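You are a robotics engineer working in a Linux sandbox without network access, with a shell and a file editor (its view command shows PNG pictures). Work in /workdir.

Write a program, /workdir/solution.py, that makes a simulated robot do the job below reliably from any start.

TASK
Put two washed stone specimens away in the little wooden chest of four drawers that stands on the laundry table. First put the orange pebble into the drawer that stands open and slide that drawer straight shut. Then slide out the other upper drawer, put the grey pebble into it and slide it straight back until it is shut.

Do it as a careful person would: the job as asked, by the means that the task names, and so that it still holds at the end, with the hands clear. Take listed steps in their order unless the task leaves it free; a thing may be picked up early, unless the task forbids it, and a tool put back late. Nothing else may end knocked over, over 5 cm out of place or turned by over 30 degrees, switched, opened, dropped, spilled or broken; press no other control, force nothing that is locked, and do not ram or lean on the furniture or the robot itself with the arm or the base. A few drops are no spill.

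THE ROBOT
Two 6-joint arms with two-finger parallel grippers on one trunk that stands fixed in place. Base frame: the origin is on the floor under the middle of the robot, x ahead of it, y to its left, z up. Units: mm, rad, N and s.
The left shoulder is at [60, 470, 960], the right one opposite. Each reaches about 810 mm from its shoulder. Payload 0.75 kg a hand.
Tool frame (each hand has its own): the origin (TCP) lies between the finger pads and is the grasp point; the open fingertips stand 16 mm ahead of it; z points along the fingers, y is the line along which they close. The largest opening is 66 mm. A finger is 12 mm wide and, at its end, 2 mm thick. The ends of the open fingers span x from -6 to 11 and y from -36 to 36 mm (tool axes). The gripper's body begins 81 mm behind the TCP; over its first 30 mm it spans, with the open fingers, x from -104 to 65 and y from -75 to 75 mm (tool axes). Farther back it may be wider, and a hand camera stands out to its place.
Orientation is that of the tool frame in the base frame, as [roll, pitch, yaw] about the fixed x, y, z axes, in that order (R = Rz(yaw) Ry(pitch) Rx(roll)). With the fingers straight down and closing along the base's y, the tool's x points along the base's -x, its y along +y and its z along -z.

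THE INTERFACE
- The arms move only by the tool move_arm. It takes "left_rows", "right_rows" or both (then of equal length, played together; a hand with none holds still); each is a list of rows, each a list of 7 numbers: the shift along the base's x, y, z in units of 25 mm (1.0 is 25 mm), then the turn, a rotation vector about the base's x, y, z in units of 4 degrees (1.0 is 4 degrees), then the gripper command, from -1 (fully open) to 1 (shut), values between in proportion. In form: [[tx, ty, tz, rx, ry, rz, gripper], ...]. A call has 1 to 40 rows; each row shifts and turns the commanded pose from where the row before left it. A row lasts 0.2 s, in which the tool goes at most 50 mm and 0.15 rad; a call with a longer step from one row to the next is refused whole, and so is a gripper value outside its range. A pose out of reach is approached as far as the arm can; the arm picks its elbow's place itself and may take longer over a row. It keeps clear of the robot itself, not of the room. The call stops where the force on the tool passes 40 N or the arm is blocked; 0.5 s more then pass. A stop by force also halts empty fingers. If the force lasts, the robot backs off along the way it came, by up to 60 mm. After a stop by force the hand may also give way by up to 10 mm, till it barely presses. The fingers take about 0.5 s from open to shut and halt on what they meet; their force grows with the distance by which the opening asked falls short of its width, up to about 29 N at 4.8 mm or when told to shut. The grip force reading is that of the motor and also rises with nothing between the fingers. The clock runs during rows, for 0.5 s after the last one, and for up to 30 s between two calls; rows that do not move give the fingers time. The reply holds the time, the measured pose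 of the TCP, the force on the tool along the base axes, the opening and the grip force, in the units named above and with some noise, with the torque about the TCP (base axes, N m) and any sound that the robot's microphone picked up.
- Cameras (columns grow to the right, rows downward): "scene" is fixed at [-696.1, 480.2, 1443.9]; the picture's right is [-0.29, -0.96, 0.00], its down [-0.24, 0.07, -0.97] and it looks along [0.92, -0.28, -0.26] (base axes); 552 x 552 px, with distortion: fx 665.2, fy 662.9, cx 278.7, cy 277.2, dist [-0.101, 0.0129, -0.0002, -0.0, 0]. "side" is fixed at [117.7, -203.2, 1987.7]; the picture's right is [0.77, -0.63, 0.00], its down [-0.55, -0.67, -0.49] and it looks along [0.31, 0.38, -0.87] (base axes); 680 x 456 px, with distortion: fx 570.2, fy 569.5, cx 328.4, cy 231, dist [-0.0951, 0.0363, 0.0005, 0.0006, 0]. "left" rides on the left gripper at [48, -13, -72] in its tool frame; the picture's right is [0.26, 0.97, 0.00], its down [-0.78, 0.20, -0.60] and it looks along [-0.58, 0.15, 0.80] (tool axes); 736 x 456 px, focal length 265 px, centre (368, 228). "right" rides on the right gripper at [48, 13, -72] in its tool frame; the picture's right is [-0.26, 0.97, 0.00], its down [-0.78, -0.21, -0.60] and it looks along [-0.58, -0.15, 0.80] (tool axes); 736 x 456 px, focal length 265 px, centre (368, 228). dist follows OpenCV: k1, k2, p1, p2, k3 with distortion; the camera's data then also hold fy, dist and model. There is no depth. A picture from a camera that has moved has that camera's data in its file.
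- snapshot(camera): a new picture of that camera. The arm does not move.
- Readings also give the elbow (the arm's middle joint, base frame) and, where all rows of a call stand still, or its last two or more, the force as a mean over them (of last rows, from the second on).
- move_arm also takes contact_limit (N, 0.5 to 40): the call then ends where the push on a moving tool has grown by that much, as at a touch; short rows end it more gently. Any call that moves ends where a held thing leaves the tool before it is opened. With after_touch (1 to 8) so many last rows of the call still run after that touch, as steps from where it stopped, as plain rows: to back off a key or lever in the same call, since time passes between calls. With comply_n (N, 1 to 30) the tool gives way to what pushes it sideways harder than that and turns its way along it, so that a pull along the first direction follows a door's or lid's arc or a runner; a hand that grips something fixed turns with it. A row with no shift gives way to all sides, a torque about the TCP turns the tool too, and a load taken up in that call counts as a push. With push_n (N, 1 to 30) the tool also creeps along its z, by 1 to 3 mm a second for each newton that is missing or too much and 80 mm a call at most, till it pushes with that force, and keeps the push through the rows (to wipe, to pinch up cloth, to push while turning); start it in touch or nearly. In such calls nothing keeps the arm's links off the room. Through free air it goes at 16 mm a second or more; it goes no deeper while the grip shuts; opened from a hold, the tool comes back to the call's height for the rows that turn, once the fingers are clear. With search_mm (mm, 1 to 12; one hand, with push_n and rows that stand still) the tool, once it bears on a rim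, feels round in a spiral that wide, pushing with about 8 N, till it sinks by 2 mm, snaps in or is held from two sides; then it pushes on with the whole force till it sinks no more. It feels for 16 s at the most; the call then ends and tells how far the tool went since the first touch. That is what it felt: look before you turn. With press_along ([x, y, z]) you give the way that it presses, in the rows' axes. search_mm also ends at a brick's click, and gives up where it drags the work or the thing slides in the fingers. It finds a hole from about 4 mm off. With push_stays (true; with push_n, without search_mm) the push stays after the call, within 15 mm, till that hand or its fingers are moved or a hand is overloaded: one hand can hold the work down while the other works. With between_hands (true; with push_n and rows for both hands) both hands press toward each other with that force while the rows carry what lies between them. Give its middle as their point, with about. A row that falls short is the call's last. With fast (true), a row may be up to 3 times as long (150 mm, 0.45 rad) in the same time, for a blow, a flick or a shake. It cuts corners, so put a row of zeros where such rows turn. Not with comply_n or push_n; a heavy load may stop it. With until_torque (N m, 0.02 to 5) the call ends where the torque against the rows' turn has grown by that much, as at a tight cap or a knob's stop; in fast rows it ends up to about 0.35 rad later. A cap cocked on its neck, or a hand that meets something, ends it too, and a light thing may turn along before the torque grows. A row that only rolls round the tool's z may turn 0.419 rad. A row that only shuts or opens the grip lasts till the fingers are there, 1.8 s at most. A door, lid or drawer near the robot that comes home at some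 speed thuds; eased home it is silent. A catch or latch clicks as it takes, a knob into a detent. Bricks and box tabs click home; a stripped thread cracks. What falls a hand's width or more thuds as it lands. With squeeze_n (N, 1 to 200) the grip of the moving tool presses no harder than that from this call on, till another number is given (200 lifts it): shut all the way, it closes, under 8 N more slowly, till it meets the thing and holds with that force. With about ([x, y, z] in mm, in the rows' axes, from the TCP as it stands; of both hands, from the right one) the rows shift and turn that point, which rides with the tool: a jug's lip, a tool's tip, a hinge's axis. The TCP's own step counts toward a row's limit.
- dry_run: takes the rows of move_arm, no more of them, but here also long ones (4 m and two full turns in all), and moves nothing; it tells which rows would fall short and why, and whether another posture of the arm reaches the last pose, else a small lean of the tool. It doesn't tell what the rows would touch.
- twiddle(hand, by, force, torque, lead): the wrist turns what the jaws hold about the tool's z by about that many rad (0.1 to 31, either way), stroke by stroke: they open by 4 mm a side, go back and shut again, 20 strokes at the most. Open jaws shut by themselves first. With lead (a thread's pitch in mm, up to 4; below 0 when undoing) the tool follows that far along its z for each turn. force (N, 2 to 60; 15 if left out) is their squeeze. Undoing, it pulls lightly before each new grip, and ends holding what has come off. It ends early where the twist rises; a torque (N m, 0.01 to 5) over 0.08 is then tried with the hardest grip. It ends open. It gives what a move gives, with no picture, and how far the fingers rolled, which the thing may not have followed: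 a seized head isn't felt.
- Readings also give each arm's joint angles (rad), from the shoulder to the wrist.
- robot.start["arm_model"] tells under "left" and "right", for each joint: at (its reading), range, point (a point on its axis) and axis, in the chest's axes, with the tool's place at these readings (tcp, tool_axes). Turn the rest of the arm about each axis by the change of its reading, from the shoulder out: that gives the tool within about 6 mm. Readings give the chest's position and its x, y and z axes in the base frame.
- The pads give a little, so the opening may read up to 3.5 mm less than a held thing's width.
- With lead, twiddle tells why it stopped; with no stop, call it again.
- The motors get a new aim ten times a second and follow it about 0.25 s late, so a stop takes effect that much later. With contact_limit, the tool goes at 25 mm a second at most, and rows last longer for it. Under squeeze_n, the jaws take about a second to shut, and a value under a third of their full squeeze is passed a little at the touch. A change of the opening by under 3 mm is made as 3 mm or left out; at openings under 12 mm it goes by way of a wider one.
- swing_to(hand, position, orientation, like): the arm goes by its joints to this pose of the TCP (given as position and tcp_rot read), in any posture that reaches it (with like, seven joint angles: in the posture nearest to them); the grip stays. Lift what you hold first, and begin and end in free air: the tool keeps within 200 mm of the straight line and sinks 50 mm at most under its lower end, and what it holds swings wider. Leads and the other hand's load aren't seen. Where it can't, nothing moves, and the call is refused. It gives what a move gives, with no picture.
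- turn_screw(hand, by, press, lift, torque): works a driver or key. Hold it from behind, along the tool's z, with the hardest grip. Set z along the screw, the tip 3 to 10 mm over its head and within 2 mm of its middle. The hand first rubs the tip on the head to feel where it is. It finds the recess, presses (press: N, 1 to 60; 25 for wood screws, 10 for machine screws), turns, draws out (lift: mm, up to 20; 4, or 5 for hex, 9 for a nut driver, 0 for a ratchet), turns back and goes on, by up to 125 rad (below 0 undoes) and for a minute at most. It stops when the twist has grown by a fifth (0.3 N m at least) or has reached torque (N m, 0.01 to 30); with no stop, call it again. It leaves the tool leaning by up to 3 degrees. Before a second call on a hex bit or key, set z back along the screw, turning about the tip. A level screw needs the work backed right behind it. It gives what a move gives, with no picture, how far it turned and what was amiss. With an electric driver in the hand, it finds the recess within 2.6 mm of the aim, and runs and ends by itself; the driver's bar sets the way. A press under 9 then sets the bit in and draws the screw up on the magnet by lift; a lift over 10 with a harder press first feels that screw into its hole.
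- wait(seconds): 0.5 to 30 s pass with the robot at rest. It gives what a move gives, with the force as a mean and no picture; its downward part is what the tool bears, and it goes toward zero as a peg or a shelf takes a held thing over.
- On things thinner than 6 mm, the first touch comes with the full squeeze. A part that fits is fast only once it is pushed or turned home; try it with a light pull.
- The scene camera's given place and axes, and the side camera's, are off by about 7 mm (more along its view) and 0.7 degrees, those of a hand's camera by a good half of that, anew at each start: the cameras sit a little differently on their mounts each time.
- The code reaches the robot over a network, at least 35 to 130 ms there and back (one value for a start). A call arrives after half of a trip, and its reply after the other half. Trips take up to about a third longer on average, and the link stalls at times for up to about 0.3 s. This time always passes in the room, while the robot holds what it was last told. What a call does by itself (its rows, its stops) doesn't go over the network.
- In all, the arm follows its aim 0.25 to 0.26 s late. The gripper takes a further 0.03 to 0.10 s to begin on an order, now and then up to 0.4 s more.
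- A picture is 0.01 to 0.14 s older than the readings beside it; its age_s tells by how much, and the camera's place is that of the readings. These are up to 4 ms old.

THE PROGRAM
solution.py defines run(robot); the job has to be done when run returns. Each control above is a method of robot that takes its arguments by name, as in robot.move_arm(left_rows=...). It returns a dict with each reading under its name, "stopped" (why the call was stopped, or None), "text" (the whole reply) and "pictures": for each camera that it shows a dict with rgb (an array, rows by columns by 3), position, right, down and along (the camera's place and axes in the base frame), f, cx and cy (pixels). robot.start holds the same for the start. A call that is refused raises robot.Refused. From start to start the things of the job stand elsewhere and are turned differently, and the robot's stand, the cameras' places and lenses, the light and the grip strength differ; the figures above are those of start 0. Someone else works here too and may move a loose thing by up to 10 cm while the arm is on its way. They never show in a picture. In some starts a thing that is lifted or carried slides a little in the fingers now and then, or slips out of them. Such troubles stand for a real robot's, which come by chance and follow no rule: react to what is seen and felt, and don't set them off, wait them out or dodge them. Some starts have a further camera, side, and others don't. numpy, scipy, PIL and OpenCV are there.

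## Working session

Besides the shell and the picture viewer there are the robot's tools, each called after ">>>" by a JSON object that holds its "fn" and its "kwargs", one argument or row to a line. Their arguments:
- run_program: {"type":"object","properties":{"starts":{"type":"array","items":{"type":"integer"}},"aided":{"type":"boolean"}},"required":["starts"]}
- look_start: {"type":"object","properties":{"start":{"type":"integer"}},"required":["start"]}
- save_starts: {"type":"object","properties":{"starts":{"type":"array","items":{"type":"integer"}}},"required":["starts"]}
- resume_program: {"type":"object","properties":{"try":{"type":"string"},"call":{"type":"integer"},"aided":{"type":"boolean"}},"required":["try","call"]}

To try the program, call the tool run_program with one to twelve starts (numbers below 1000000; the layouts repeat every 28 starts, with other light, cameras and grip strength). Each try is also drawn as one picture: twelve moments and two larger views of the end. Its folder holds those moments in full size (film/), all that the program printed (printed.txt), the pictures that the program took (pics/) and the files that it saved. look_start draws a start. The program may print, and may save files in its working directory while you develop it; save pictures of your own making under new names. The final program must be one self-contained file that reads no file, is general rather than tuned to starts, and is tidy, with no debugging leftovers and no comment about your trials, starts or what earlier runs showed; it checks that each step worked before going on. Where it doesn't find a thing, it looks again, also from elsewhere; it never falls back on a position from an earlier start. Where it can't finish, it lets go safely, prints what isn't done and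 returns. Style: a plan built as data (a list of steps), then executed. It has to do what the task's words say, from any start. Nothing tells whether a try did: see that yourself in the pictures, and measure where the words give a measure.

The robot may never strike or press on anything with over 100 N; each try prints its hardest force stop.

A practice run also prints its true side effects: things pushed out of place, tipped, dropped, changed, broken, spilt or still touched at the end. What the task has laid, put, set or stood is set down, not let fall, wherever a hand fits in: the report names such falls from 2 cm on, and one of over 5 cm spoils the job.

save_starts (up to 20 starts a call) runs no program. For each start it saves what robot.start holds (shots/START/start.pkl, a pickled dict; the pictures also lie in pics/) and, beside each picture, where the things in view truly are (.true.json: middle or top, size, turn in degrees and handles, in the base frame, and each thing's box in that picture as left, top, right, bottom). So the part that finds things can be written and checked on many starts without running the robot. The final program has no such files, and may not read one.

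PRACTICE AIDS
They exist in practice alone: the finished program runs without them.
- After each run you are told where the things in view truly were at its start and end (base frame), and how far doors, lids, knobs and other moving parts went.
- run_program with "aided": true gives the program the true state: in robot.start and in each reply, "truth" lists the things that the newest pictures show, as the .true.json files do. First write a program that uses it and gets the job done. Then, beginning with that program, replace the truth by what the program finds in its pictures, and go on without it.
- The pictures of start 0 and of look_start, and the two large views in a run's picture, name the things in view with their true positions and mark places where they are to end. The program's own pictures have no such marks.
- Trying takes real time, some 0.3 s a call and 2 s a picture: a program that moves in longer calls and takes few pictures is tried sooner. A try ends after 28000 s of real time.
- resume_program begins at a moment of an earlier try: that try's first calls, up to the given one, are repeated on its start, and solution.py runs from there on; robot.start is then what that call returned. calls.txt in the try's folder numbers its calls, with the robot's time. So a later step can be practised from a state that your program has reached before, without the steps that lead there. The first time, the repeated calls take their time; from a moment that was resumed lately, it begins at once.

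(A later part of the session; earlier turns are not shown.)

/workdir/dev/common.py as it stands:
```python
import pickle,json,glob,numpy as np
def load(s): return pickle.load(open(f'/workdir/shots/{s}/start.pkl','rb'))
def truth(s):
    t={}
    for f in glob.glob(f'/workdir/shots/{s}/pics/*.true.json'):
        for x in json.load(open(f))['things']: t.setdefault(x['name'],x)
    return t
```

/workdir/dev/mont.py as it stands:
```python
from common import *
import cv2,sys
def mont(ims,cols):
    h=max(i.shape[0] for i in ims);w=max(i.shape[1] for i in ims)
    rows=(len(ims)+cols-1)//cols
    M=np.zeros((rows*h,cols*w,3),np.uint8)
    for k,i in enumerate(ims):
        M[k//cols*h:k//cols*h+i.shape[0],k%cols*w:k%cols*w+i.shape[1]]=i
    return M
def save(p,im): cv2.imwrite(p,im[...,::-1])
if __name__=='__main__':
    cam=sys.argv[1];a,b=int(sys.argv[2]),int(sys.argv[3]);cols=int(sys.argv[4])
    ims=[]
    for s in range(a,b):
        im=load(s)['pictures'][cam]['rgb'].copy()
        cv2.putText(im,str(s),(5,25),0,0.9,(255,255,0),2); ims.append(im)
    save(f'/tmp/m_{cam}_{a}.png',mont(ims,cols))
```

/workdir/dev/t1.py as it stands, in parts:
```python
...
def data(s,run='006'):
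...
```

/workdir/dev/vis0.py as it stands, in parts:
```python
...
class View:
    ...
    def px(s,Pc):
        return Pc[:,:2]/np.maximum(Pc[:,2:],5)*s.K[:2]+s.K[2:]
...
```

```bash
cd /workdir; cat dev/vis0.py; cat dev/t1.py; cat dev/t2.py
```

```text
import numpy as np, cv2
from kin import *
DIM=dict(w=110.,d=85.,h=150.,dy=53.5,dw=46.,z0=76.,z1=139.,x0=0.,r=8.,rb=7.,kr=6.,kl=18.,kz=111.,kz2=43.,kx=0.)
FING=dict(x0=-1.55,x1=8.13,far=.361,near=.202,toe=.099,t=2.05,out=.435)
class View:
    def __init__(s,pic):
        rgb=pic['rgb'];s.K=np.array([pic['f'],pic.get('fy',pic['f']),pic['cx']-.5,pic['cy']-.5])
        s.valid=np.ones(rgb.shape[:2],np.uint8)
        if 'dist' in pic:
            M=np.array([[s.K[0],0,s.K[2]],[0,s.K[1],s.K[3]],[0,0,1]])
            rgb=cv2.undistort(rgb,M,np.array(pic['dist'],float))
        s.rgb=rgb;s.p=np.array(pic['position'],float)
        s.R=Rot.from_matrix(np.c_[pic['right'],pic['down'],pic['along']]).as_matrix()
        f=cv2.GaussianBlur(rgb.astype(np.float32),(0,0),.7);s.f=f
        L=np.log(f+4);rg=L[...,0]-L[...,1];gb=L[...,1]-L[...,2];s.lum=L.mean(2)
        m=(s.lum>np.percentile(s.lum,65))&(np.abs(rg+gb)<.5)
        s.white=np.median(rg[m]),np.median(gb[m]),np.median(s.lum[m])
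        s.rg=rg-s.white[0];s.gb=gb-s.white[1];s.lum=s.lum-s.white[2]
        s.wood=(np.clip((s.gb-.2)/.2,0,1)*np.clip((s.rg+.02)/.08,0,1)*np.clip((s.lum+2.6)/.3,0,1)).astype(np.float32)
    def px(s,Pc):
        return Pc[:,:2]/np.maximum(Pc[:,2:],5)*s.K[:2]+s.K[2:]
def finger(side,w,F=FING,S=(0,44)):
    return np.array([[x,side*y,16-s] for s in S for x in(F['x0']-F['far']*s,F['x1']+F['near']*s) for y in(w/2+F['toe']*s,w/2+F['t']+F['out']*s)])
def finger_full(side,w):
    a=finger(side,w);b=[[x,side*(w/2+y),z] for x,z in((35,-35),(40,-45),(35,-56),(-27,-50),(-20,-64)) for y in(3,27)]
    return np.r_[a,b]
def mask_hand(v,w,mount,grow=7):
    p,R=mount;m=np.zeros_like(v.valid)
    for sd in(1,-1):
        for V in(finger(sd,w,FING,(0,56)),np.array([[x,sd*(w/2+y),z] for x,z in((18,-33),(25,-38),(28,-45),(26,-52),(19,-57),(19,-66),(-24,-62),(-26,-48),(-22,-38)) for y in(5.5,28)])):
            u=v.px((V-p)@R)
            cv2.fillConvexPoly(m,cv2.convexHull(np.clip(u,-5000,5000).astype(np.int32)),1)
    m=cv2.dilate(m,np.ones((2*grow+1,)*2,np.uint8));v.valid=1-m
def parts(opens,D=DIM):
    P=[('wood',np.array([[x,y,z] for x in(0,D['d']) for y in(-D['w'],D['w']) for z in(0,D['h'])]),-1)]
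    a=np.linspace(0,np.pi/2,4);c=np.linspace(0,2*np.pi,14,endpoint=False)
    for i,sd in enumerate((1,-1)):
        pts=[]
        for z,ins in[(D['z1'],0)]+[(D['z0']+D['rb']*(1-np.sin(t)),D['rb']*(1-np.cos(t))) for t in a]:
            for e in(1,-1):
                pts+=[[D['x0']+D['r']-(D['r']-ins)*np.cos(t)-opens[i],sd*D['dy']+e*(D['dw']-D['r']+(D['r']-ins)*np.sin(t)),z] for t in a]
                pts+=[[12,sd*D['dy']+e*(D['dw']-ins),z]]
        if opens[i]>12: P.append(('wood',np.array(pts),i))
        for z,o,k in((D['kz'],opens[i],i),(D['kz2'],0,-1)):
            P.append(('knob',np.array([[x-o,sd*D['dy']+D['kr']*np.cos(t),z+D['kr']*np.sin(t)] for x in(D['kx'],-D['kl']) for t in c]),k))
    return P
def inside(poly,u,m=0):
    e=np.roll(poly,-1,0)-poly;n=np.c_[e[:,1],-e[:,0]]/(np.linalg.norm(e,axis=1)[:,None]+1e-9)
    return ((u@n.T-(poly*n).sum(1))<m).all(1)
def contour(v,p,R,opens,D=DIM,step=5):
    """p,R camera pose in chest frame"""
    P=parts(opens,D);H=[]
    for k,V,d in P:
        u=v.px((V-p)@R);i=cv2.convexHull(u.astype(np.float32),returnPoints=False)[:,0];H.append((u[i],i))
    out=[]
    for a,(kind,V,d) in enumerate(P):
        u,i=H[a];e=np.roll(u,-1,0)-u;ln=np.linalg.norm(e,axis=1);cum=np.r_[0,np.cumsum(ln)]
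        s=np.arange(.5,cum[-1],max(step if kind=='wood' else step*.5,cum[-1]/400));j=np.searchsorted(cum,s)-1;t=(s-cum[j])/ln[j]
        i0=i[j];i1=np.roll(i,-1)[j];za=np.maximum((V[i0]-p)@R[:,2],5);zb=np.maximum((V[i1]-p)@R[:,2],5);t=t*za/(t*za+(1-t)*zb)
        X=V[i0]+(V[i1]-V[i0])*t[:,None];U=v.px((X-p)@R);N=np.c_[e[j,1],-e[j,0]]/ln[j][:,None]
        ok=(U>3).all(1)&(U<np.array(v.valid.shape[::-1])-4).all(1)&((X-p)@R[:,2]>10)
        ok[ok]=v.valid[U[ok,1].round().astype(int),U[ok,0].round().astype(int)]>0
        onwood=np.zeros(len(U),bool)
        for b,(k2,V2,d2) in enumerate(P):
            if b==a: continue
            if kind=='wood': ok&=~inside(H[b][0],U,2)
            elif k2=='wood':
                w=inside(H[b][0],U);onwood|=w
                if b>0 and d2!=d: ok&=~inside(H[b][0],U,3)
        if kind=='knob' and p[0]>V[:,0].max()-5: ok&=~onwood
        typ=np.where(onwood,1,0)
        out.append((X[ok],U[ok],N[ok],typ[ok],np.full(ok.sum(),a),i0[ok],i1[ok],t[ok],np.full(ok.sum(),d)))
    return [np.concatenate(c) for c in zip(*out)]
def profile(img,U,N,o):
    T=np.c_[-N[:,1],N[:,0]];acc=0
    for k in(-1.2,0,1.2):
        Q=(U[:,None]+N[:,None]*o[None,:,None]+k*T[:,None]).astype(np.float32)
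        acc=acc+cv2.remap(img,Q[...,0],Q[...,1],cv2.INTER_LINEAR,borderMode=cv2.BORDER_REPLICATE)
    return acc/3
def measure(v,U,N,typ,L):
    o=np.arange(-L-4,L+4.1,.5);n=len(o);c=slice(8,n-8)
    def sh(A,k): return A[:,8+k:n-8+k]
    W=profile(v.wood,U,N,o);B=profile(np.ascontiguousarray(v.f[...,2]),U,N,o);G=profile(v.rg,U,N,o);ok=profile(v.valid.astype(np.float32),U,N,o)
    g=(sh(B,2)-sh(B,-2))/(sh(B,6)+20)
    s0=g*np.maximum(sh(W,-7),sh(W,-4))*(1-sh(W,5))
    s1=(sh(G,-2)-sh(G,2))*2.5*(sh(G,-5)-sh(G,5)>.05)*sh(W,5)
    S=np.where(typ[:,None]==0,s0,s1)*(sh(ok,0)>.9)
    k=(S*(1-.4*np.abs(o[c])/L)).argmax(1);r=np.arange(len(U))
    E=np.where(typ[:,None]==0,sh(B,2)-sh(B,-2),sh(G,-2)-sh(G,2));m=E.shape[1]
    idx=np.clip(k[:,None]+np.arange(-3,4),0,m-1);e=E[r[:,None],idx];e=np.maximum(e-.6*e.max(1,keepdims=True),0)+1e-9
    return (o[c][idx]*e).sum(1)/e.sum(1),S[r,k]>.13
def shift_search(v,p,R,opens,rad):
    k=4;h,w=v.valid.shape;best=(-1e9,)
    A=cv2.resize((v.wood-.45)*v.valid,(w//k,h//k),interpolation=cv2.INTER_AREA);m=int(rad*v.K[0]/k)
    A=cv2.copyMakeBorder(A,m,m,m,m,cv2.BORDER_CONSTANT,value=0);M=np.zeros((h//k,w//k),np.float32)
    for kind,V,d in parts(opens):
        if kind=='wood': cv2.fillConvexPoly(M,cv2.convexHull(np.clip(v.px((V-p)@R)/k*16,-1e5,1e5).astype(np.int32)),1,shift=4)
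    ring=cv2.dilate(M,np.ones((9,9),np.uint8))-M
    S=cv2.matchTemplate(A,M-ring,cv2.TM_CCORR);y,x=np.unravel_index(S.argmax(),S.shape)
    if M.sum()<5: return R
    cy,cx=np.argwhere(M>0).mean(0)*k
    a=unit([(cx-v.K[2])/v.K[0],(cy-v.K[3])/v.K[1],1]);b=unit([(cx+(x-m)*k-v.K[2])/v.K[0],(cy+(y-m)*k-v.K[3])/v.K[1],1])
    return R@rotm(np.cross(b,a))
def fit(v,p0,R0,opens,sp=12,sr=.08,so=(.01,.01),D=DIM,Ls=(24,16,10,6,4,3,3),search=.17):
    p=p0.copy();R=shift_search(v,p0,R0,opens,search) if search else R0.copy();o=np.array(opens,float)
    Pi=1/np.r_[[sp]*3,[sr]*3,so]**2
    for L in Ls:
        X,U,N,typ,part,i0,i1,t,d=contour(v,p,R,o,D)
        if L>8: k=typ==0;X,U,N,typ,d=X[k],U[k],N[k],typ[k],d[k]
        if len(X)<10: return None
        off,good=measure(v,U,N,typ,L);tgt=((U+N*off[:,None])*N).sum(1);o0=o.copy()
        for it in range(3):
            Y=X.copy();Y[:,0]-=np.where(d>=0,(o-o0)[d],0)
            Pc=(Y-p)@R;res=tgt-(v.px(Pc)*N).sum(1)
            g=np.c_[N*v.K[:2],-(N*v.K[:2]*Pc[:,:2]).sum(1)/Pc[:,2]]/Pc[:,2:];gw=g@R.T
            J=np.c_[-gw,np.cross(gw,Y-p),-gw[:,:1]*(d[:,None]==[0,1])]
            c=max(.7,L/5);w=good/(1+(res/c)**2)**2/max(1.5,L/2)**2
            x=np.r_[p-p0,rotv(R@R0.T),o-opens];Hm=J.T@(J*w[:,None])
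            dx=np.linalg.solve(Hm+np.diag(Pi),J.T@(w*res)-Pi*x)
            p=p+dx[:3];R=rotm(dx[3:6])@R;o=o+dx[6:]
    inl=good&(np.abs(res)<1.5)
    return dict(p=p,R=R,o=o,H=Hm,cov=np.linalg.inv(Hm+np.diag(Pi)),inl=inl,U=U,N=N,res=res,typ=typ,good=good,part=part,i0=i0,i1=i1,t=t,tgt=tgt,J=J)
def draw(v,F,k=1):
    im=cv2.resize(v.rgb,None,fx=k,fy=k);m=cv2.resize(v.valid,None,fx=k,fy=k)==0;im[m]=im[m]*.7+[0,0,50]
    if F:
        for u,i,t in zip(F['U'],F['inl'],F['typ']): cv2.circle(im,tuple(((u+.5)*k-.5).round().astype(int)),1,((0,255,0) if t==0 else (0,255,255)) if i else (255,0,0),-1)
    return im
import pickle,time,sys
from vis0 import *
from mont import mont,save
np.set_printoptions(linewidth=200,suppress=True,precision=1)
def data(s,run='006'):
    st,L=pickle.load(open(f'runs/{run}_start{s}/log.pkl','rb'))
    T={x['name']:x for x in st['truth']};C=np.array(T['little chest upper left drawer']['handles'][0])+[10.5,-53,-111]
    h='left';mounts={};nom={}
    for hh in('left','right'):
        v=View(st['pictures'][hh]);p,R=pose(st,hh);mounts[hh]=pickle.load(open('dev/mounts.pkl','rb'))[1][(100+s,hh)];nom[hh]=(R.T@(v.p-p),R.T@v.R)
    for l in L:
        if l[0]=='move': h=l[1]
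        elif l[1]=='walk':
            v=View(l[2]);Rr=v.R@nom[h][1].T;pr=v.p-Rr@nom[h][0];v.p=pr+Rr@mounts[h][0];v.R=Rr@mounts[h][1];mask_hand(v,l[3][h+'_grip_width'],mounts[h],3);yield h,v,l[3],C,mounts[h]
if __name__=='__main__':
    ims=[];OUT=[]
    for s in(29,8,21):
        for h,v,r,C,m in data(s):
            t=time.time();F=fit(v,v.p-C,v.R,(0,55))
            if F is None: print('none');continue
            Rt=F['R']@m[1].T;pt=F['p']+C-Rt@m[0];Rr=v.R@m[1].T;pr=v.p-Rr@m[0]
            OUT.append((s,h,v,r,C,m,F))
            print(s,h[0],F['inl'].sum(),len(F['inl']),'dp',pt-pr,'dr',np.degrees(rotv(Rt@Rr.T)),'tool',np.degrees(rotv(Rr.T@Rt)),'sd',np.sqrt(np.diag(F['cov']))[:3],round(time.time()-t,2))
            ims.append(cv2.resize(draw(v,F),None,fx=.66,fy=.66,interpolation=cv2.INTER_AREA))
    save('/tmp/c.png',mont(ims[::4][:16],4));pickle.dump(OUT,open('/tmp/out.pkl','wb'))
import pickle,time,sys
from vis0 import *
from common import *
from mont import mont,save
from scipy.optimize import least_squares
np.set_printoptions(linewidth=200,suppress=True,precision=2)
groups={}
for s in range(0,40,2):
    d=load(s)
    for h in('left','right'): groups[(s,h)]=[(View(d['pictures'][h]),d[h+'_grip_width'])];p,R=pose(d,h);v=groups[(s,h)][0][0];v.m=(R.T@(v.p-p),R.T@v.R)
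for s in(29,8,21):
    st,L=pickle.load(open(f'runs/006_start{s}/log.pkl','rb'));h='left'
    for hh in('left','right'):
        v=View(st['pictures'][hh]);p,R=pose(st,hh);v.m=(R.T@(v.p-p),R.T@v.R);groups[(100+s,hh)]=[(v,st[hh+'_grip_width'])]
    for l in L:
        if l[0]=='move': h=l[1]
        elif l[1]=='walk' and len(groups[(100+s,h)])<8: groups[(100+s,h)].append((View(l[2]),l[3][h+'_grip_width']))
st,L=pickle.load(open('runs/004_start0/log.pkl','rb'))
for (t,r,l),w in zip(L[1:6],(50,33.1,16.9,0,65.9)):
    if w>5: groups[(0,'left')].append((View(r['pictures']['left']),w))
keys=list(FING);F=dict(FING);X={g:np.zeros(6) for g in groups}
def cam(g,x): m=groups[g][0][0].m;return m[0]+x[:3],rotm(x[3:]/100)@m[1]
def samples(v,w,p,R):
    out=[]
    for sd in(1,-1):
        V=finger(sd,w,F,(0,40));u=v.px((V-p)@R);i=cv2.convexHull(u.astype(np.float32),returnPoints=False)[:,0]
        for a,b in zip(i,np.roll(i,-1)):
            if a>=4 and b>=4: continue
            e=u[b]-u[a];ln=np.linalg.norm(e)
            if ln<6: continue
            for t in np.linspace(0,1,int(ln/6)+3)[1:-1]: out.append((sd,a,b,t,e[1]/ln,-e[0]/ln))
    return np.array(out)
def pts(S,w,F):
    V={sd:finger(sd,w,F,(0,40)) for sd in(1,-1)};V=np.array([V[1],V[-1]]);k=(S[:,0]<0).astype(int)
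    A=V[k,S[:,1].astype(int)];B=V[k,S[:,2].astype(int)];return A+(B-A)*S[:,3:4]
for L in(30,20,12,8,5,3,3):
    obs={}
    for g,VS in groups.items():
        obs[g]=[];p,R=cam(g,X[g])
        for v,w in VS:
            S=samples(v,w,p,R);U=v.px((pts(S,w,F)-p)@R);N=S[:,4:]
            o=np.arange(-L-3,L+3.1,.5);B=profile(np.ascontiguousarray(v.f[...,1]),U,N,o);e=B[:,8:-4]-B[:,4:-8];sc=e/(B[:,:-12]+15);k=sc.argmax(1);r=np.arange(len(U))
            idx=np.clip(k[:,None]+np.arange(-3,4),0,e.shape[1]-1);ee=e[r[:,None],idx];ee=np.maximum(ee-.6*ee.max(1,keepdims=True),0)+1e-9
            off=(o[6:-6][idx]*ee).sum(1)/ee.sum(1);ok=(sc[r,k]>.5)&(U[:,1]<450)&(U[:,0]>5)&(U[:,0]<730)
            obs[g].append((v,w,S[ok],((U+N*off[:,None])*N).sum(1)[ok]))
    def res(g,x,F):
        p,R=cam(g,x);return np.concatenate([(v.px((pts(S,w,F)-p)@R)*S[:,4:]).sum(1)-t for v,w,S,t in obs[g]])
    for it in range(3):
        n=len(keys);H=np.eye(n+6*len(groups))*1e-6;b=np.zeros(len(H));allr=[]
        for i,g in enumerate(groups):
            r=res(g,X[g],F);J=np.array([(res(g,X[g],{**F,k:F[k]+1e-4})-r)/1e-4 for k in keys]+[(res(g,X[g]+np.eye(6)[k]*1e-4,F)-r)/1e-4 for k in range(6)]).T
            w=1/(1+(r/max(.5,L/6))**2)**2/max(1,L/3)**2;ix=np.r_[:n,n+6*i:n+6*i+6];H[np.ix_(ix,ix)]+=J.T@(J*w[:,None]);b[ix]-=J.T@(w*r)
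            pi=1/np.array([3,3,3,.5,.5,.5])**2;H[ix[n:],ix[n:]]+=pi;b[ix[n:]]-=pi*X[g];allr+=list(r)
        H[range(n),range(n)]+=1/np.array([2,2,.1,.1,.05,1,.1])**2*(10 if L>10 else .1)
        d=np.linalg.solve(H,b)
        for k,dd in zip(keys,d): F[k]+=dd
        for i,g in enumerate(groups): X[g]+=d[n+6*i:n+6*i+6]
    print(L,{k:round(float(x),3) for k,x in F.items()},np.percentile(np.abs(allr),[50,80,95]))
A=np.array(list(X.values()));print(A.mean(0),A.std(0),np.abs(A).max(0))
for g in groups:
    if g[0]>99 or g==(0,'left'): print(g,X[g],groups[g][0][0].m[0])
pickle.dump((F,{g:cam(g,X[g]) for g in groups}),open('dev/mounts.pkl','wb'))
ims=[]
for g,k in(((0,'left'),2),((0,'left'),3),((129,'left'),1),((108,'right'),2)):
    v,w=groups[g][k];p,R=cam(g,X[g]);im=(255*(v.rgb/255.)**.6).astype(np.uint8)
    for sd in(1,-1):
        u=v.px((finger(sd,w,F,(0,40))-p)@R)
        for a in range(8):
            for b in range(a):
                if bin(a^b).count('1')==1: cv2.line(im,tuple(u[a].round().astype(int)),tuple(u[b].round().astype(int)),(0,255,0))
    ims.append(im)
save('/tmp/c.png',mont(ims,2))
```

```bash
cd /workdir; cat solution.py; cat dev/t5.py; cat dev/t4.py
```

```text
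import sys; sys.path.insert(0,'/workdir/dev')
import numpy as np, pickle, time
from kin import *
def boxpts(lo,hi,st=15):
    g=[np.linspace(a,b,max(2,int((b-a)/st)+1)) for a,b in zip(lo,hi)]
    return np.stack(np.meshgrid(*g),-1).reshape(-1,3)
G=np.r_[boxpts([-6,-36,0],[11,36,16]),boxpts([-25,-50,-25],[15,50,0]),boxpts([-36,-60,-75],[25,60,-25]),boxpts([-104,-75,-130],[65,75,-75]),boxpts([-45,-35,-220],[35,35,-130])]
def run(robot):
    LOG=[];last=[robot.start];t0=time.time()
    r=robot.start
    T={x['name']:x for x in r['truth']}
    kn=np.array(T['little chest upper left drawer']['handles'][0]);C=kn+[10.5,-53.5,-111]
    K={h:Kin(r,h) for h in('left','right')}
    cmd={h:pose(r,h) for h in('left','right')}
    grip={'left':-1,'right':-1}
    def clear(p,R):
        P=G@R.T+p-C;d=P[:,2].min()-30
        for lo,hi in (([-18,-110,0],[85,110,150]),([-73,-102,70],[0,-5,142])):
            d=min(d,np.linalg.norm(np.maximum(0,np.maximum(np.array(lo)-P,P-hi)),axis=1).min())
        return d
    def go(h,p,R,step=35,g=None,still=0,tag='',**k):
        if g is not None: grip[h]=g
        p0,R0=cmd[h];dp=np.array(p)-p0;dr=rotv(R@R0.T)
        n=int(max(2,np.ceil(np.linalg.norm(dp)/step),np.ceil(np.linalg.norm(dr)/0.13)))
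        row=np.r_[dp/n/25,np.degrees(dr)/n/4]
        rows=[list(row*f)+[grip[h]] for f in [1]*(n-1)+[.6,.3,.1]+[0]*still]
        r=robot.move_arm(**{h+'_rows':rows},**k)
        cmd[h]=(np.array(p,float),R);last[0]=r
        LOG.append(('move',h,np.array(p,float),R,r,tag))
    def snap(c,tag):
        r=robot.snapshot(camera=c);LOG.append(('snap',tag,r['pictures'][c],last[0]))
    rng=np.random.default_rng(int(T['agate pebble']['centre'][0]))
    def walk(h,N):
        n=0;sh=K[h].pt[1]
        while n<N:
            p=C+rng.uniform([-260,-130 if h=='left' else -170,70],[-40,220 if h=='left' else 0,250])
            az=np.arctan2(*(p-sh)[1::-1])*rng.uniform(0,1);th=np.radians(rng.uniform(0,70))
            R=frame([np.sin(th)*np.cos(az),np.sin(th)*np.sin(az),-np.cos(th)],[rng.uniform(-.4,.4),1,0])
            p0,R0=cmd[h];q=joints(last[0],h);ok=True
            if np.linalg.norm(p-p0)>170 and n: continue
            for f in np.linspace(0.1,1,7):
                pp=p0+(p-p0)*f;RR=rotm(rotv(R@R0.T)*f)@R0
                if clear(pp-[0,0,15],RR)<(35 if f>.3 else 25): ok=False;break
                q,e=K[h].ik(pp,RR,q)
                if e>.1 or q[2]<.42 or (q<K[h].rng[:,0]+.08).any() or (q>K[h].rng[:,1]-.05).any() or q[4]<.3: ok=False;break
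            if not ok: continue
            go(h,p,R,g=rng.choice([-1,-1,-.3,0]),tag='walk');snap(h,'walk');n+=1
    snap('left','first')
    go('left',[350,250,1130],frame([.2,-.2,-1],[0,1,0]))
    walk('left',16)
    if T['agate pebble']['centre'][0]==369:
        go('left',[400,100,1150],frame([1,-.3,-1],[0,1,0]))
        R=frame([1,0,0],[0,1,0]);go('left',[420,0,1090],R,g=-1)
        Rr=np.c_[unit([0,-1,-1]),np.cross(unit([0,1,-1]),unit([0,-1,-1])),unit([0,1,-1])]
        go('right',[270,-440,1200],frame([0.2,0.1,-1],[0,1,0]));go('right',[320,-260,1250],Rr);go('right',[385,-115,1200],Rr,still=3)
        for a in range(-45,160,15):
            go('left',[420,0,1090],rotm([np.radians(a),0,0])@R);snap('right',f't{a}')
    else:
        go('left',[300,380,1150],frame([.2,-.1,-1],[0,1,0]))
        go('right',[270,-440,1210],frame([0.3,0.1,-1],[0,1,0]));go('right',[300,-200,1230],frame([0.4,0.3,-1],[0,1,0]));go('right',[380,-80,1130],frame([0.4,0.3,-1],[0,1,0]))
        walk('right',10)
    pickle.dump((robot.start,LOG),open('log.pkl','wb'));print('real',time.time()-t0,time.ctime(t0))
import pickle
from kin import *
from scipy.optimize import least_squares
np.set_printoptions(linewidth=200,suppress=True,precision=1)
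D,OUT=pickle.load(open('/tmp/out.pkl','rb'))
def Rz(a): return rotm([0,0,a])
def Ry(a): return rotm([0,a,0])
def fk(q,h):
    s=1 if h=='right' else -1
    R=Rz(s*q[0])@Ry(q[1]);p=np.array([60,-470*s,960])+R@[60,0,300];R=R@Ry(q[2]);p=p+R@[0,0,300];R=R@Rz(s*q[3])@Ry(q[4])@Rz(s*q[5]);return p+R@[0,0,199.7],R
print('fk',np.mean([fk(joints(o[2],o[1]),o[1])[0]-o[2][o[1]+'_position'] for o in OUT],0),np.std([fk(joints(o[2],o[1]),o[1])[0]-o[2][o[1]+'_position'] for o in OUT],0))
def model(x,o,use):
    s,h,r,C,m,F,vp,vR=o;Rr=vR@m[1].T;pr=vp-Rr@m[0];q=joints(r,h);x=x*use
    p0,R0=fk(q,h);p1,R1=fk(q+x[:6]/57.3,h)
    R=rotm(x[15:18]/57.3)@R1@R0.T@Rr@rotm(x[6:9]/57.3);p=pr+(p1-p0)+x[9:12]+R@x[12:15]
    return np.r_[p+R@m[0]-C-F['p'],rotv(R@m[1]@F['R'].T)]
for key in sorted({(o[0],o[1]) for o in OUT}):
    O=[o for o in OUT if (o[0],o[1])==key and o[5]['inl'].mean()>.75 and o[5]['inl'].sum()>70]
    Ws=[np.linalg.cholesky(np.linalg.inv(np.linalg.inv(o[5]['H'][:6,:6]*9+np.eye(6)*1e-6)+np.diag([.3]*3+[.001]*3)**2)).T for o in O]
    print(key,len(O))
    for name,g in dict(toolR_baseT=(1,2),baseR_baseT=(4,2),joints=(0,),joints_baseT=(0,2),joints_toolT=(0,3),joints_toolRT=(0,1,3),all=(0,1,2,3)).items():
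        use=np.zeros(18)
        for k in g: use[[slice(0,6),slice(6,9),slice(9,12),slice(12,15),slice(15,18)][k]]=1
        f=lambda x:np.concatenate([W@model(x,o,use) for W,o in zip(Ws,O)]+[x/np.r_[[3]*9,[10]*6,[3]*3]])
        S=least_squares(f,np.zeros(18),loss='soft_l1',f_scale=2);print('   %-14s'%name,round(2*S.cost/len(O),1),S.x[use>0])
from t1 import *
import vis0
np.set_printoptions(linewidth=200,suppress=True,precision=2)
A=[(s,)+x for s in(29,8,21) for x in data(s)]
D=dict(DIM);free=['dw','z0','z1','x0','r','rb','kr','kl','kz','kz2','kx','dy','h','d']
for rep in range(7):
    n=len(free);H=np.eye(n)*.3;b=np.zeros(n);OUT=[];rr=[]
    for s,h,v,r,C,m in A:
        F=fit(v,v.p-C,v.R,(0,55),D=D)
        if F is None or F['inl'].sum()<40: continue
        OUT.append((s,h,v,r,C,m,F))
        def pr(D):
            P=parts(F['o'],D);X=np.array([P[a][1][i]*(1-t)+P[a][1][j]*t for a,i,j,t in zip(F['part'],F['i0'],F['i1'],F['t'])]);return (v.px((X-F['p'])@F['R'])*F['N']).sum(1)
        p0=pr(D);res=F['tgt']-p0;Jd=np.array([(pr({**D,k:D[k]+.01})-p0)/.01 for k in free]).T;Jp=F['J'][:,:6]
        w=F['good']/(1+(res/(1.5 if rep<3 else .8))**2)**2
        Hp=Jp.T@(Jp*w[:,None])+np.diag([1/100]*3+[1/.08**2]*3);B=Jd.T@(Jp*w[:,None]);G=B@np.linalg.inv(Hp)
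        H+=Jd.T@(Jd*w[:,None])-G@B.T;b+=Jd.T@(w*res)-G@(Jp.T@(w*res));rr+=list(res[F['good']])
    d=np.linalg.solve(H,b)
    for k,e in zip(free,d): D[k]+=e
    print({k:round(float(x),1) for k,x in D.items()},np.percentile(np.abs(rr),[50,80,95]))
print(np.sqrt(np.diag(np.linalg.inv(H))))
pickle.dump((D,[(s,h,r,C,m,F,v.p,v.R) for s,h,v,r,C,m,F in OUT]),open('/tmp/out.pkl','wb'))
save('/tmp/c.png',mont([draw(o[2],o[6]) for o in sorted(OUT,key=lambda o:-len(o[6]['inl']))[:18:3]],2))
```

```bash
cd /workdir; ls start0/pics shots/0 shots/0/pics; cat shots/0/pics/*scene.true.json; python3 -c "
import sys; sys.path.insert(0,'dev')
from common import *
d=load(0); print(d.keys()); print(d['text'])"
```

```text
shots/0:
pics
start.pkl

shots/0/pics:
000_left.json
000_left.png
000_left.true.json
000_right.json
000_right.png
000_right.true.json
000_scene.json
000_scene.png
000_scene.true.json
000_side.json
000_side.png
000_side.true.json

start0/pics:
000_left.json
000_left.png
000_right.json
000_right.png
000_scene.json
000_scene.png
000_side.json
000_side.png
{"time_s": 0.0, "things": [{"name": "agate pebble", "centre": [370.0, 155.0, 910.0], "size": [37.0, 32.0, 20.0], "yaw": 155.0, "tilt": 0, "foot_top_z": [900.0, 920.0], "box": [270, 396, 287, 411]}, {"name": "upper right drawer of the little chest", "top": [553.0, 66.0, 980.0], "size": [84.0, 64.0], "yaw": -90.0}, {"name": "little chest upper right drawer", "centre": [552.0, 66.0, 1001.0], "handles": [[505.0, 66.0, 1011.0]], "moves": "slides", "axis": [-1.0, 0.0, 0.0], "now": 55.0, "shut_open": [0.0, 55.0], "box": [267, 298, 319, 339]}, {"name": "little chest upper left drawer", "centre": [607.0, 173.0, 1001.0], "handles": [[560.0, 173.0, 1011.0]], "moves": "slides", "axis": [-1.0, 0.0, 0.0], "now": 0.0, "shut_open": [0.0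, 55.0], "box": [217, 302, 263, 337]}, {"name": "granite pebble", "centre": [395.0, 313.0, 915.0], "size": [36.0, 35.0, 29.0], "yaw": -36.0, "tilt": 0, "foot_top_z": [900.0, 929.0], "box": [182, 398, 201, 417]}, {"name": "upper left drawer of the little chest", "top": [608.0, 173.0, 980.0], "size": [84.0, 64.0], "yaw": -90.0}, {"name": "spray bottle trigger", "centre": [350.0, -403.0, 1125.0], "handles": [[350.0, -396.0, 1120.0]], "moves": "turns", "axis": [-1.0, 0.0, 0.0], "pivot": [350.0, -407.0, 1148.0], "now": -0.0, "shut_open": [0.0, 20.0], "box": [542, 259, 553, 282]}, {"name": "spray bottle", "centre": [350.0, -440.0, 1035.0], "size": [111.0, 58.0, 270.0], "yaw": -90.0, "tilt": 0, "foot_top_z": [900.0, 1170.0], "box": [528, 246, 564, 376]}, {"name": "iron heat dial", "centre": [650.0, -315.0, 979.0], "handles": [[650.0, -315.0, 980.0]], "moves": "turns", "axis": [0.0, 0.0, -1.0], "pivot": [650.0, -315.0, 974.0], "now": 0.0, "shut_open": [0.0, 270.0], "box": [421, 299, 439, 307]}, {"name": "fuse box cover", "centre": [330.0, 634.0, 1357.0], "handles": [[330.0, 620.0, 1295.0]], "moves": "turns", "axis": [-1.0, 0.0, 0.0], "pivot": [330.0, 672.0, 1423.0], "now": -0.0, "shut_open": [0.0, 100.0]}, {"name": "iron", "centre": [650.0, -300.0, 976.0], "size": [280.0, 115.0, 151.0], "yaw": -90.0, "tilt": 0, "foot_top_z": [900.0, 1051.0], "handles": [[650.0, -310.0, 1029.0]], "box": [370, 274, 485, 341]}, {"name": "little chest", "centre": [613.0, 120.0, 975.0], "size": [220.0, 85.0, 150.0], "yaw": -90.0, "tilt": 0, "foot_top_z": [900.0, 1050.0], "box": [206, 285, 315, 372]}, {"name": "fuse box main breaker", "centre": [214.0, 650.0, 1381.0], "handles": [[214.0, 642.0, 1385.0]], "moves": "turns", "axis": [-1.0, 0.0, 0.0], "pivot": [214.0, 666.0, 1372.0], "now": 28.0, "shut_open":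 [-28.0, 28.0]}, {"name": "fuse box sockets breaker", "centre": [258.0, 655.0, 1379.0], "handles": [[258.0, 651.0, 1380.0]], "moves": "turns", "axis": [-1.0, 0.0, 0.0], "pivot": [258.0, 666.0, 1372.0], "now": 28.0, "shut_open": [-28.0, 28.0]}]}dict_keys(['stopped', 'text', 'clock', 'left_position', 'left_tcp_rot', 'left_ft_force', 'left_torque', 'left_grip_width', 'left_gripper_force', 'left_joint angles', 'left_elbow', 'right_position', 'right_tcp_rot', 'right_ft_force', 'right_torque', 'right_grip_width', 'right_gripper_force', 'right_joint angles', 'right_elbow', 'chest position', 'chest axes', 'pictures', 'arm_model'])
clock: 0.0
left_position: [270.7, 228.3, 1227.8]
left_tcp_rot: [3.136, -0.007, 3.14]
left_ft_force: [0.4, 0.0, -0.1]
left_torque: [-0.05, 0.0, 0.01]
left_grip_width: 65.9
left_gripper_force: 0.0
left_joint angles: [0.853, 0.054, 0.0, 0.909, 0.002, 2.187, 0.852]
left_elbow: [110.0, 413.3, 1256.0]
right_position: [300.4, -470.3, 1158.7]
right_tcp_rot: [3.14, -0.005, -3.14]
right_ft_force: [0.3, -0.5, 0.2]
right_torque: [0.0, -0.04, 0.01]
right_grip_width: 65.9
right_gripper_force: 0.1
right_joint angles: [-0.002, -0.337, 0.0, 1.583, 0.002, 1.901, -0.003]
right_elbow: [16.9, -469.9, 1263.1]
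chest position: [-0.1, 0.1, 960.0]
chest axes: [[1.0, 0.0, 0.0], [0.0, 1.0, 0.0], [0.0, 0.0, 1.0]]
```

View /workdir/start0/pics/000_scene.png

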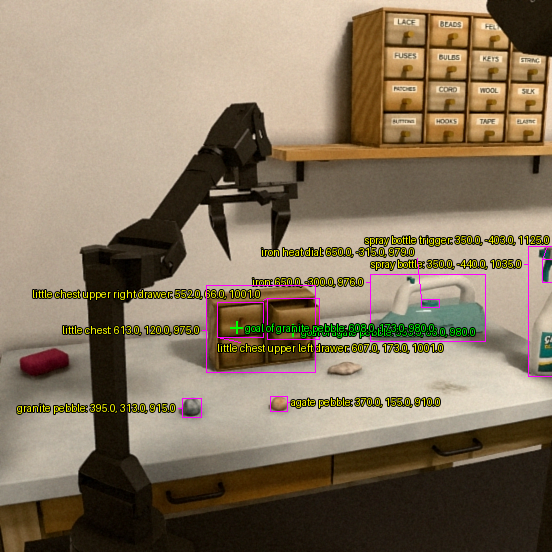

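View /workdir/start0/pics/000_side.png

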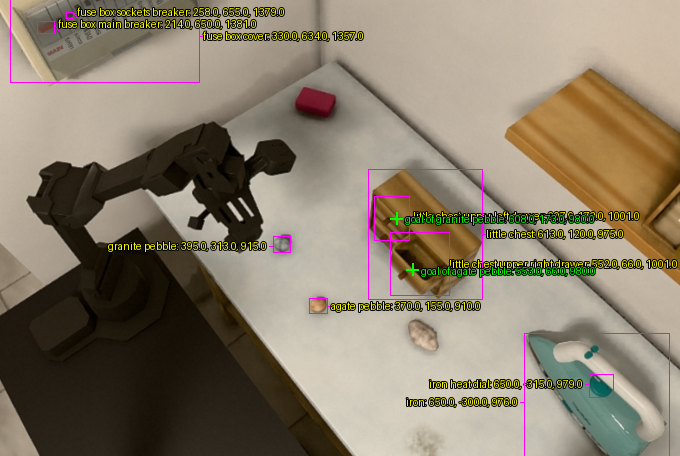

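View /workdir/start0/pics/000_left.png

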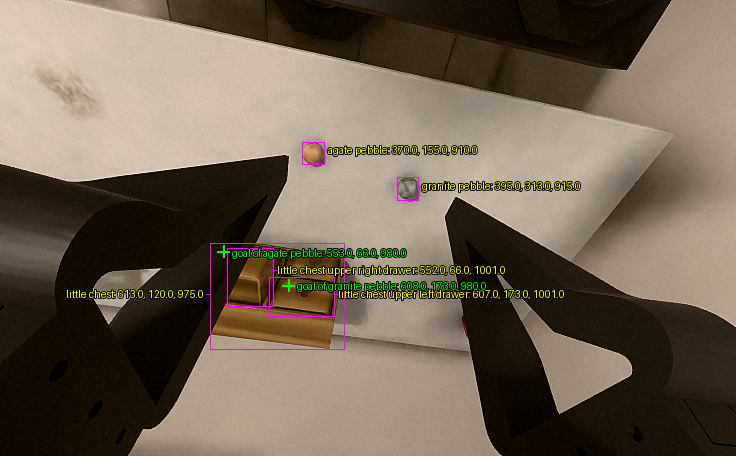

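```bash
cd /workdir; cat dev/band.py; cat shots/0/pics/000_left.json; echo; ls runs/006_start29 runs/006_start29/pics | head -30; sed -n 1,8p runs/006_start29/calls.txt; python3 - <<'E'
import sys; sys.path.insert(0,'dev')
from common import *
import numpy as np
for s in range(28):
    t=truth(s)
    g=lambda n:(t[n]['centre'][:2] if n in t else None)
    print(s,'chest',g('little chest'),'ag',g('agate pebble'),t['agate pebble']['yaw'],'gr',g('granite pebble'),[ (n,x['centre'][:2]) for n,x in t.items() if 'shell' in n],g('spray bottle'))
E
```

```text
import pickle,glob
from kin import *
np.set_printoptions(linewidth=200,suppress=True)
rows=[]
for f in sorted(glob.glob('runs/006_*/log.pkl')):
    st,L=pickle.load(open(f,'rb'));K={h:Kin(st,h) for h in('left','right')};prev={h:pose(st,h) for h in K}
    for l in L:
        if l[0]!='move': continue
        _,h,p,R,r,tag=l;q=joints(r,h);qc,e=K[h].ik(p,R,q);p0,R0=prev[h];prev[h]=(p,R)
        qb,_=K[h].ik(p+(p0-p)*.25,rotm(rotv(R0@R.T)*.25)@R,qc)
        pm,Rm=pose(r,h);pf,Rf=K[h].fk(q)
        # lever arms
        pp,RR,J=K[h].fk(q,True)
        rows.append((f[9:16],h,q,qc-q,qc-qb,J[2],np.linalg.norm(pf-pm),tag))
print('fk err',np.percentile([r[6] for r in rows],[50,90,100]))
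for j in range(6):
    print('joint',j)
    for sg in(1,-1):
        S=[r for r in rows if r[4][j]*sg>0.02 and r[7]=='walk']
        print(' dir',sg,' '.join(f"{r[0][5:]}{r[1][0]}:{r[5][j]:.0f}:{r[3][j]*1000:.0f}" for r in sorted(S,key=lambda r:r[5][j])))
{"position": [221.7, 215.3, 1299.9], "right": [-0.2552, 0.9669, 0.0074], "down": [0.7798, 0.2013, 0.5927], "along": [0.5716, 0.157, -0.8053], "f": 264.8, "cx": 368.0, "cy": 228.0, "age_s": 0.029}
runs/006_start29:
calls.txt
film
film.png
log.pkl
pics
printed.txt
solution.py

runs/006_start29/pics:
000_left.json
000_left.png
000_right.json
000_right.png
000_scene.json
000_scene.png
000_side.json
000_side.png
001_left.json
001_left.png
004_left.json
004_left.png
007_left.json
007_left.png
009_left.json
009_left.png
011_left.json
011_left.png
014_left.json
014_left.png
1 0.1 s snapshot
2 2.4 s move_arm
3 4.8 s move_arm
4 4.9 s snapshot
5 6.8 s move_arm
6 6.9 s snapshot
7 8.7 s move_arm
8 8.7 s snapshot
0 chest [613.0, 120.0] ag [370.0, 155.0] 155.0 gr [395.0, 313.0] [] [350.0, -440.0]
1 chest None ag [369.0, 18.0] -86.0 gr [358.0, 186.0] [] [350.0, -490.0]
2 chest None ag [428.0, 90.0] 108.0 gr [282.0, 307.0] [('mussel shell', [421.0, -128.0])] [350.0, -440.0]
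3 chest None ag [387.0, 4.0] 30.0 gr [362.0, 232.0] [('mussel shell', [372.0, -128.0])] [350.0, -440.0]
4 chest [613.0, 170.0] ag [304.0, -62.0] 110.0 gr [336.0, 302.0] [('mussel shell', [489.0, -149.0])] [350.0, -390.0]
5 chest None ag [271.0, -139.0] -154.0 gr [325.0, 302.0] [('mussel shell', [391.0, -178.0])] [350.0, -490.0]
6 chest [613.0, 170.0] ag [276.0, 73.0] -32.0 gr [439.0, 293.0] [] [350.0, -390.0]
7 chest None ag [510.0, -97.0] 29.0 gr [401.0, 330.0] [('mussel shell', [489.0, -190.0])] [350.0, -440.0]
8 chest None ag [441.0, -20.0] 118.0 gr [356.0, 67.0] [('mussel shell', [489.0, -219.0])] [350.0, -490.0]
9 chest None ag [395.0, 56.0] 160.0 gr [436.0, 220.0] [] [400.0, -440.0]
10 chest [613.0, 120.0] ag [366.0, -41.0] 28.0 gr [423.0, 448.0] [] [350.0, -440.0]
11 chest None ag [326.0, 27.0] -27.0 gr [531.0, 367.0] [] [350.0, -490.0]
12 chest None ag [448.0, 46.0] -64.0 gr [421.0, 336.0] [] [350.0, -440.0]
13 chest None ag [361.0, -184.0] 145.0 gr [541.0, 250.0] [('mussel shell', [539.0, -185.0])] [400.0, -340.0]
14 chest None ag [289.0, -184.0] 41.0 gr [443.0, 167.0] [('mussel shell', [439.0, -178.0])] [350.0, -490.0]
15 chest None ag [475.0, -195.0] -14.0 gr [336.0, -23.0] [('mussel shell', [489.0, -319.0])] [350.0, -490.0]
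16 chest [613.0, 170.0] ag [270.0, -66.0] -124.0 gr [342.0, 200.0] [] [350.0, -390.0]
17 chest None ag [403.0, -55.0] -35.0 gr [315.0, 186.0] [] [350.0, -490.0]
18 chest [613.0, 170.0] ag [457.0, -50.0] -54.0 gr [484.0, 213.0] [('mussel shell', [489.0, -262.0])] [350.0, -390.0]
19 chest None ag [463.0, -144.0] 36.0 gr [431.0, 149.0] [('mussel shell', [539.0, -200.0])] [400.0, -440.0]
20 chest None ag [327.0, -164.0] 65.0 gr [488.0, 226.0] [('mussel shell', [441.0, -178.0])] [350.0, -490.0]
21 chest None ag [365.0, 9.0] -150.0 gr [450.0, 123.0] [] [400.0, -540.0]
22 chest [613.0, 120.0] ag [397.0, -7.0] -155.0 gr [454.0, 157.0] [] [350.0, -440.0]
23 chest None ag [340.0, -31.0] -161.0 gr [313.0, 263.0] [('mussel shell', [425.0, -178.0])] [350.0, -490.0]
24 chest [613.0, 170.0] ag [506.0, 114.0] -26.0 gr [316.0, 309.0] [] [350.0, -390.0]
25 chest None ag [416.0, 35.0] -179.0 gr [498.0, 339.0] [] [350.0, -490.0]
26 chest None ag [368.0, -41.0] 49.0 gr [369.0, 173.0] [] [350.0, -490.0]
27 chest None ag [272.0, -86.0] -39.0 gr [272.0, 237.0] [('mussel shell', [359.0, -178.0])] [350.0, -490.0]
```

```bash
cd /workdir; cat > /tmp/a.py <<'E'
import sys; sys.path.insert(0,'dev')
from t1 import *
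ims=[]
for s in(29,8,21):
    st,L=pickle.load(open(f'runs/006_start{s}/log.pkl','rb'));T={x['name']:x for x in st['truth']}
    for name in('agate pebble','granite pebble'):
        c=[]
        for h,v,r,C,m in data(s):
            P=(np.array(T[name]['centre'])-v.p)@v.R;u=v.px(P[None])[0]
            if P[2]>30 and 40<u[0]<690 and 30<u[1]<420 and v.valid[int(u[1]),int(u[0])]: c.append((P[2],v,u))
        c.sort(key=lambda x:x[0])
        for d,v,u in c[:3]:
            ims.append(cv2.resize(cv2.getRectSubPix(v.rgb,(150,150),tuple(u)),None,fx=1.6,fy=1.6,interpolation=cv2.INTER_CUBIC))
for s in range(0,36,3):
    from common import *
    d=load(s);T=truth(s);v=View(d['pictures']['left']);P=(np.array(T['granite pebble']['centre'])-v.p)@v.R;u=v.px(P[None])[0]
    ims.append(cv2.resize(cv2.getRectSubPix(v.rgb,(150,150),tuple(u)),None,fx=1.6,fy=1.6,interpolation=cv2.INTER_CUBIC))
save('/tmp/c.png',mont(ims,6))
E
python3 /tmp/a.py
```

```text
(no output)
```

View /tmp/c.png

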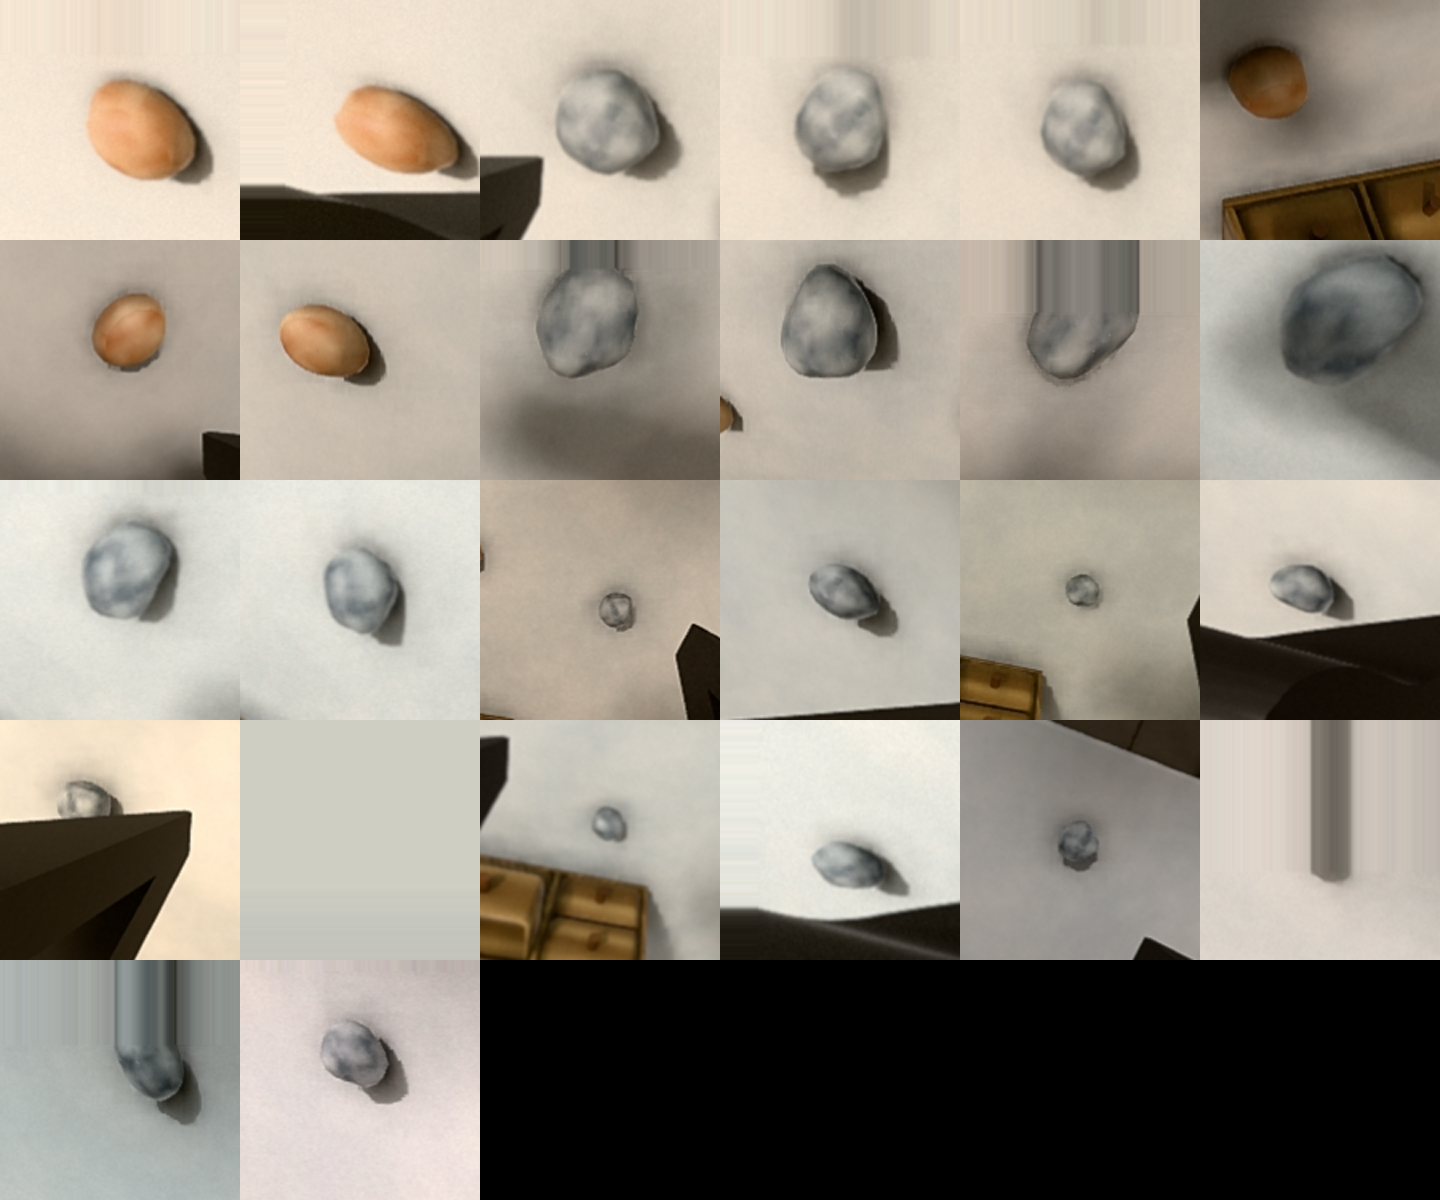

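```bash
cd /workdir; cat >> /tmp/a.py <<'E'
out=[]
for im in ims:
    f=cv2.GaussianBlur(im.astype(np.float32),(0,0),2.);L=np.log(f+4);b=L[...,2]-L[...,0];l=L.mean(2)
    m=l>np.percentile(l,40);b-=np.median(b[m])
    out.append(cv2.applyColorMap(np.clip(128+b*600,0,255).astype(np.uint8),cv2.COLORMAP_JET)[...,::-1])
save('/tmp/c.png',cv2.resize(mont(out,6),None,fx=.75,fy=.75))
E
python3 /tmp/a.py
```

```text
(no output)
```

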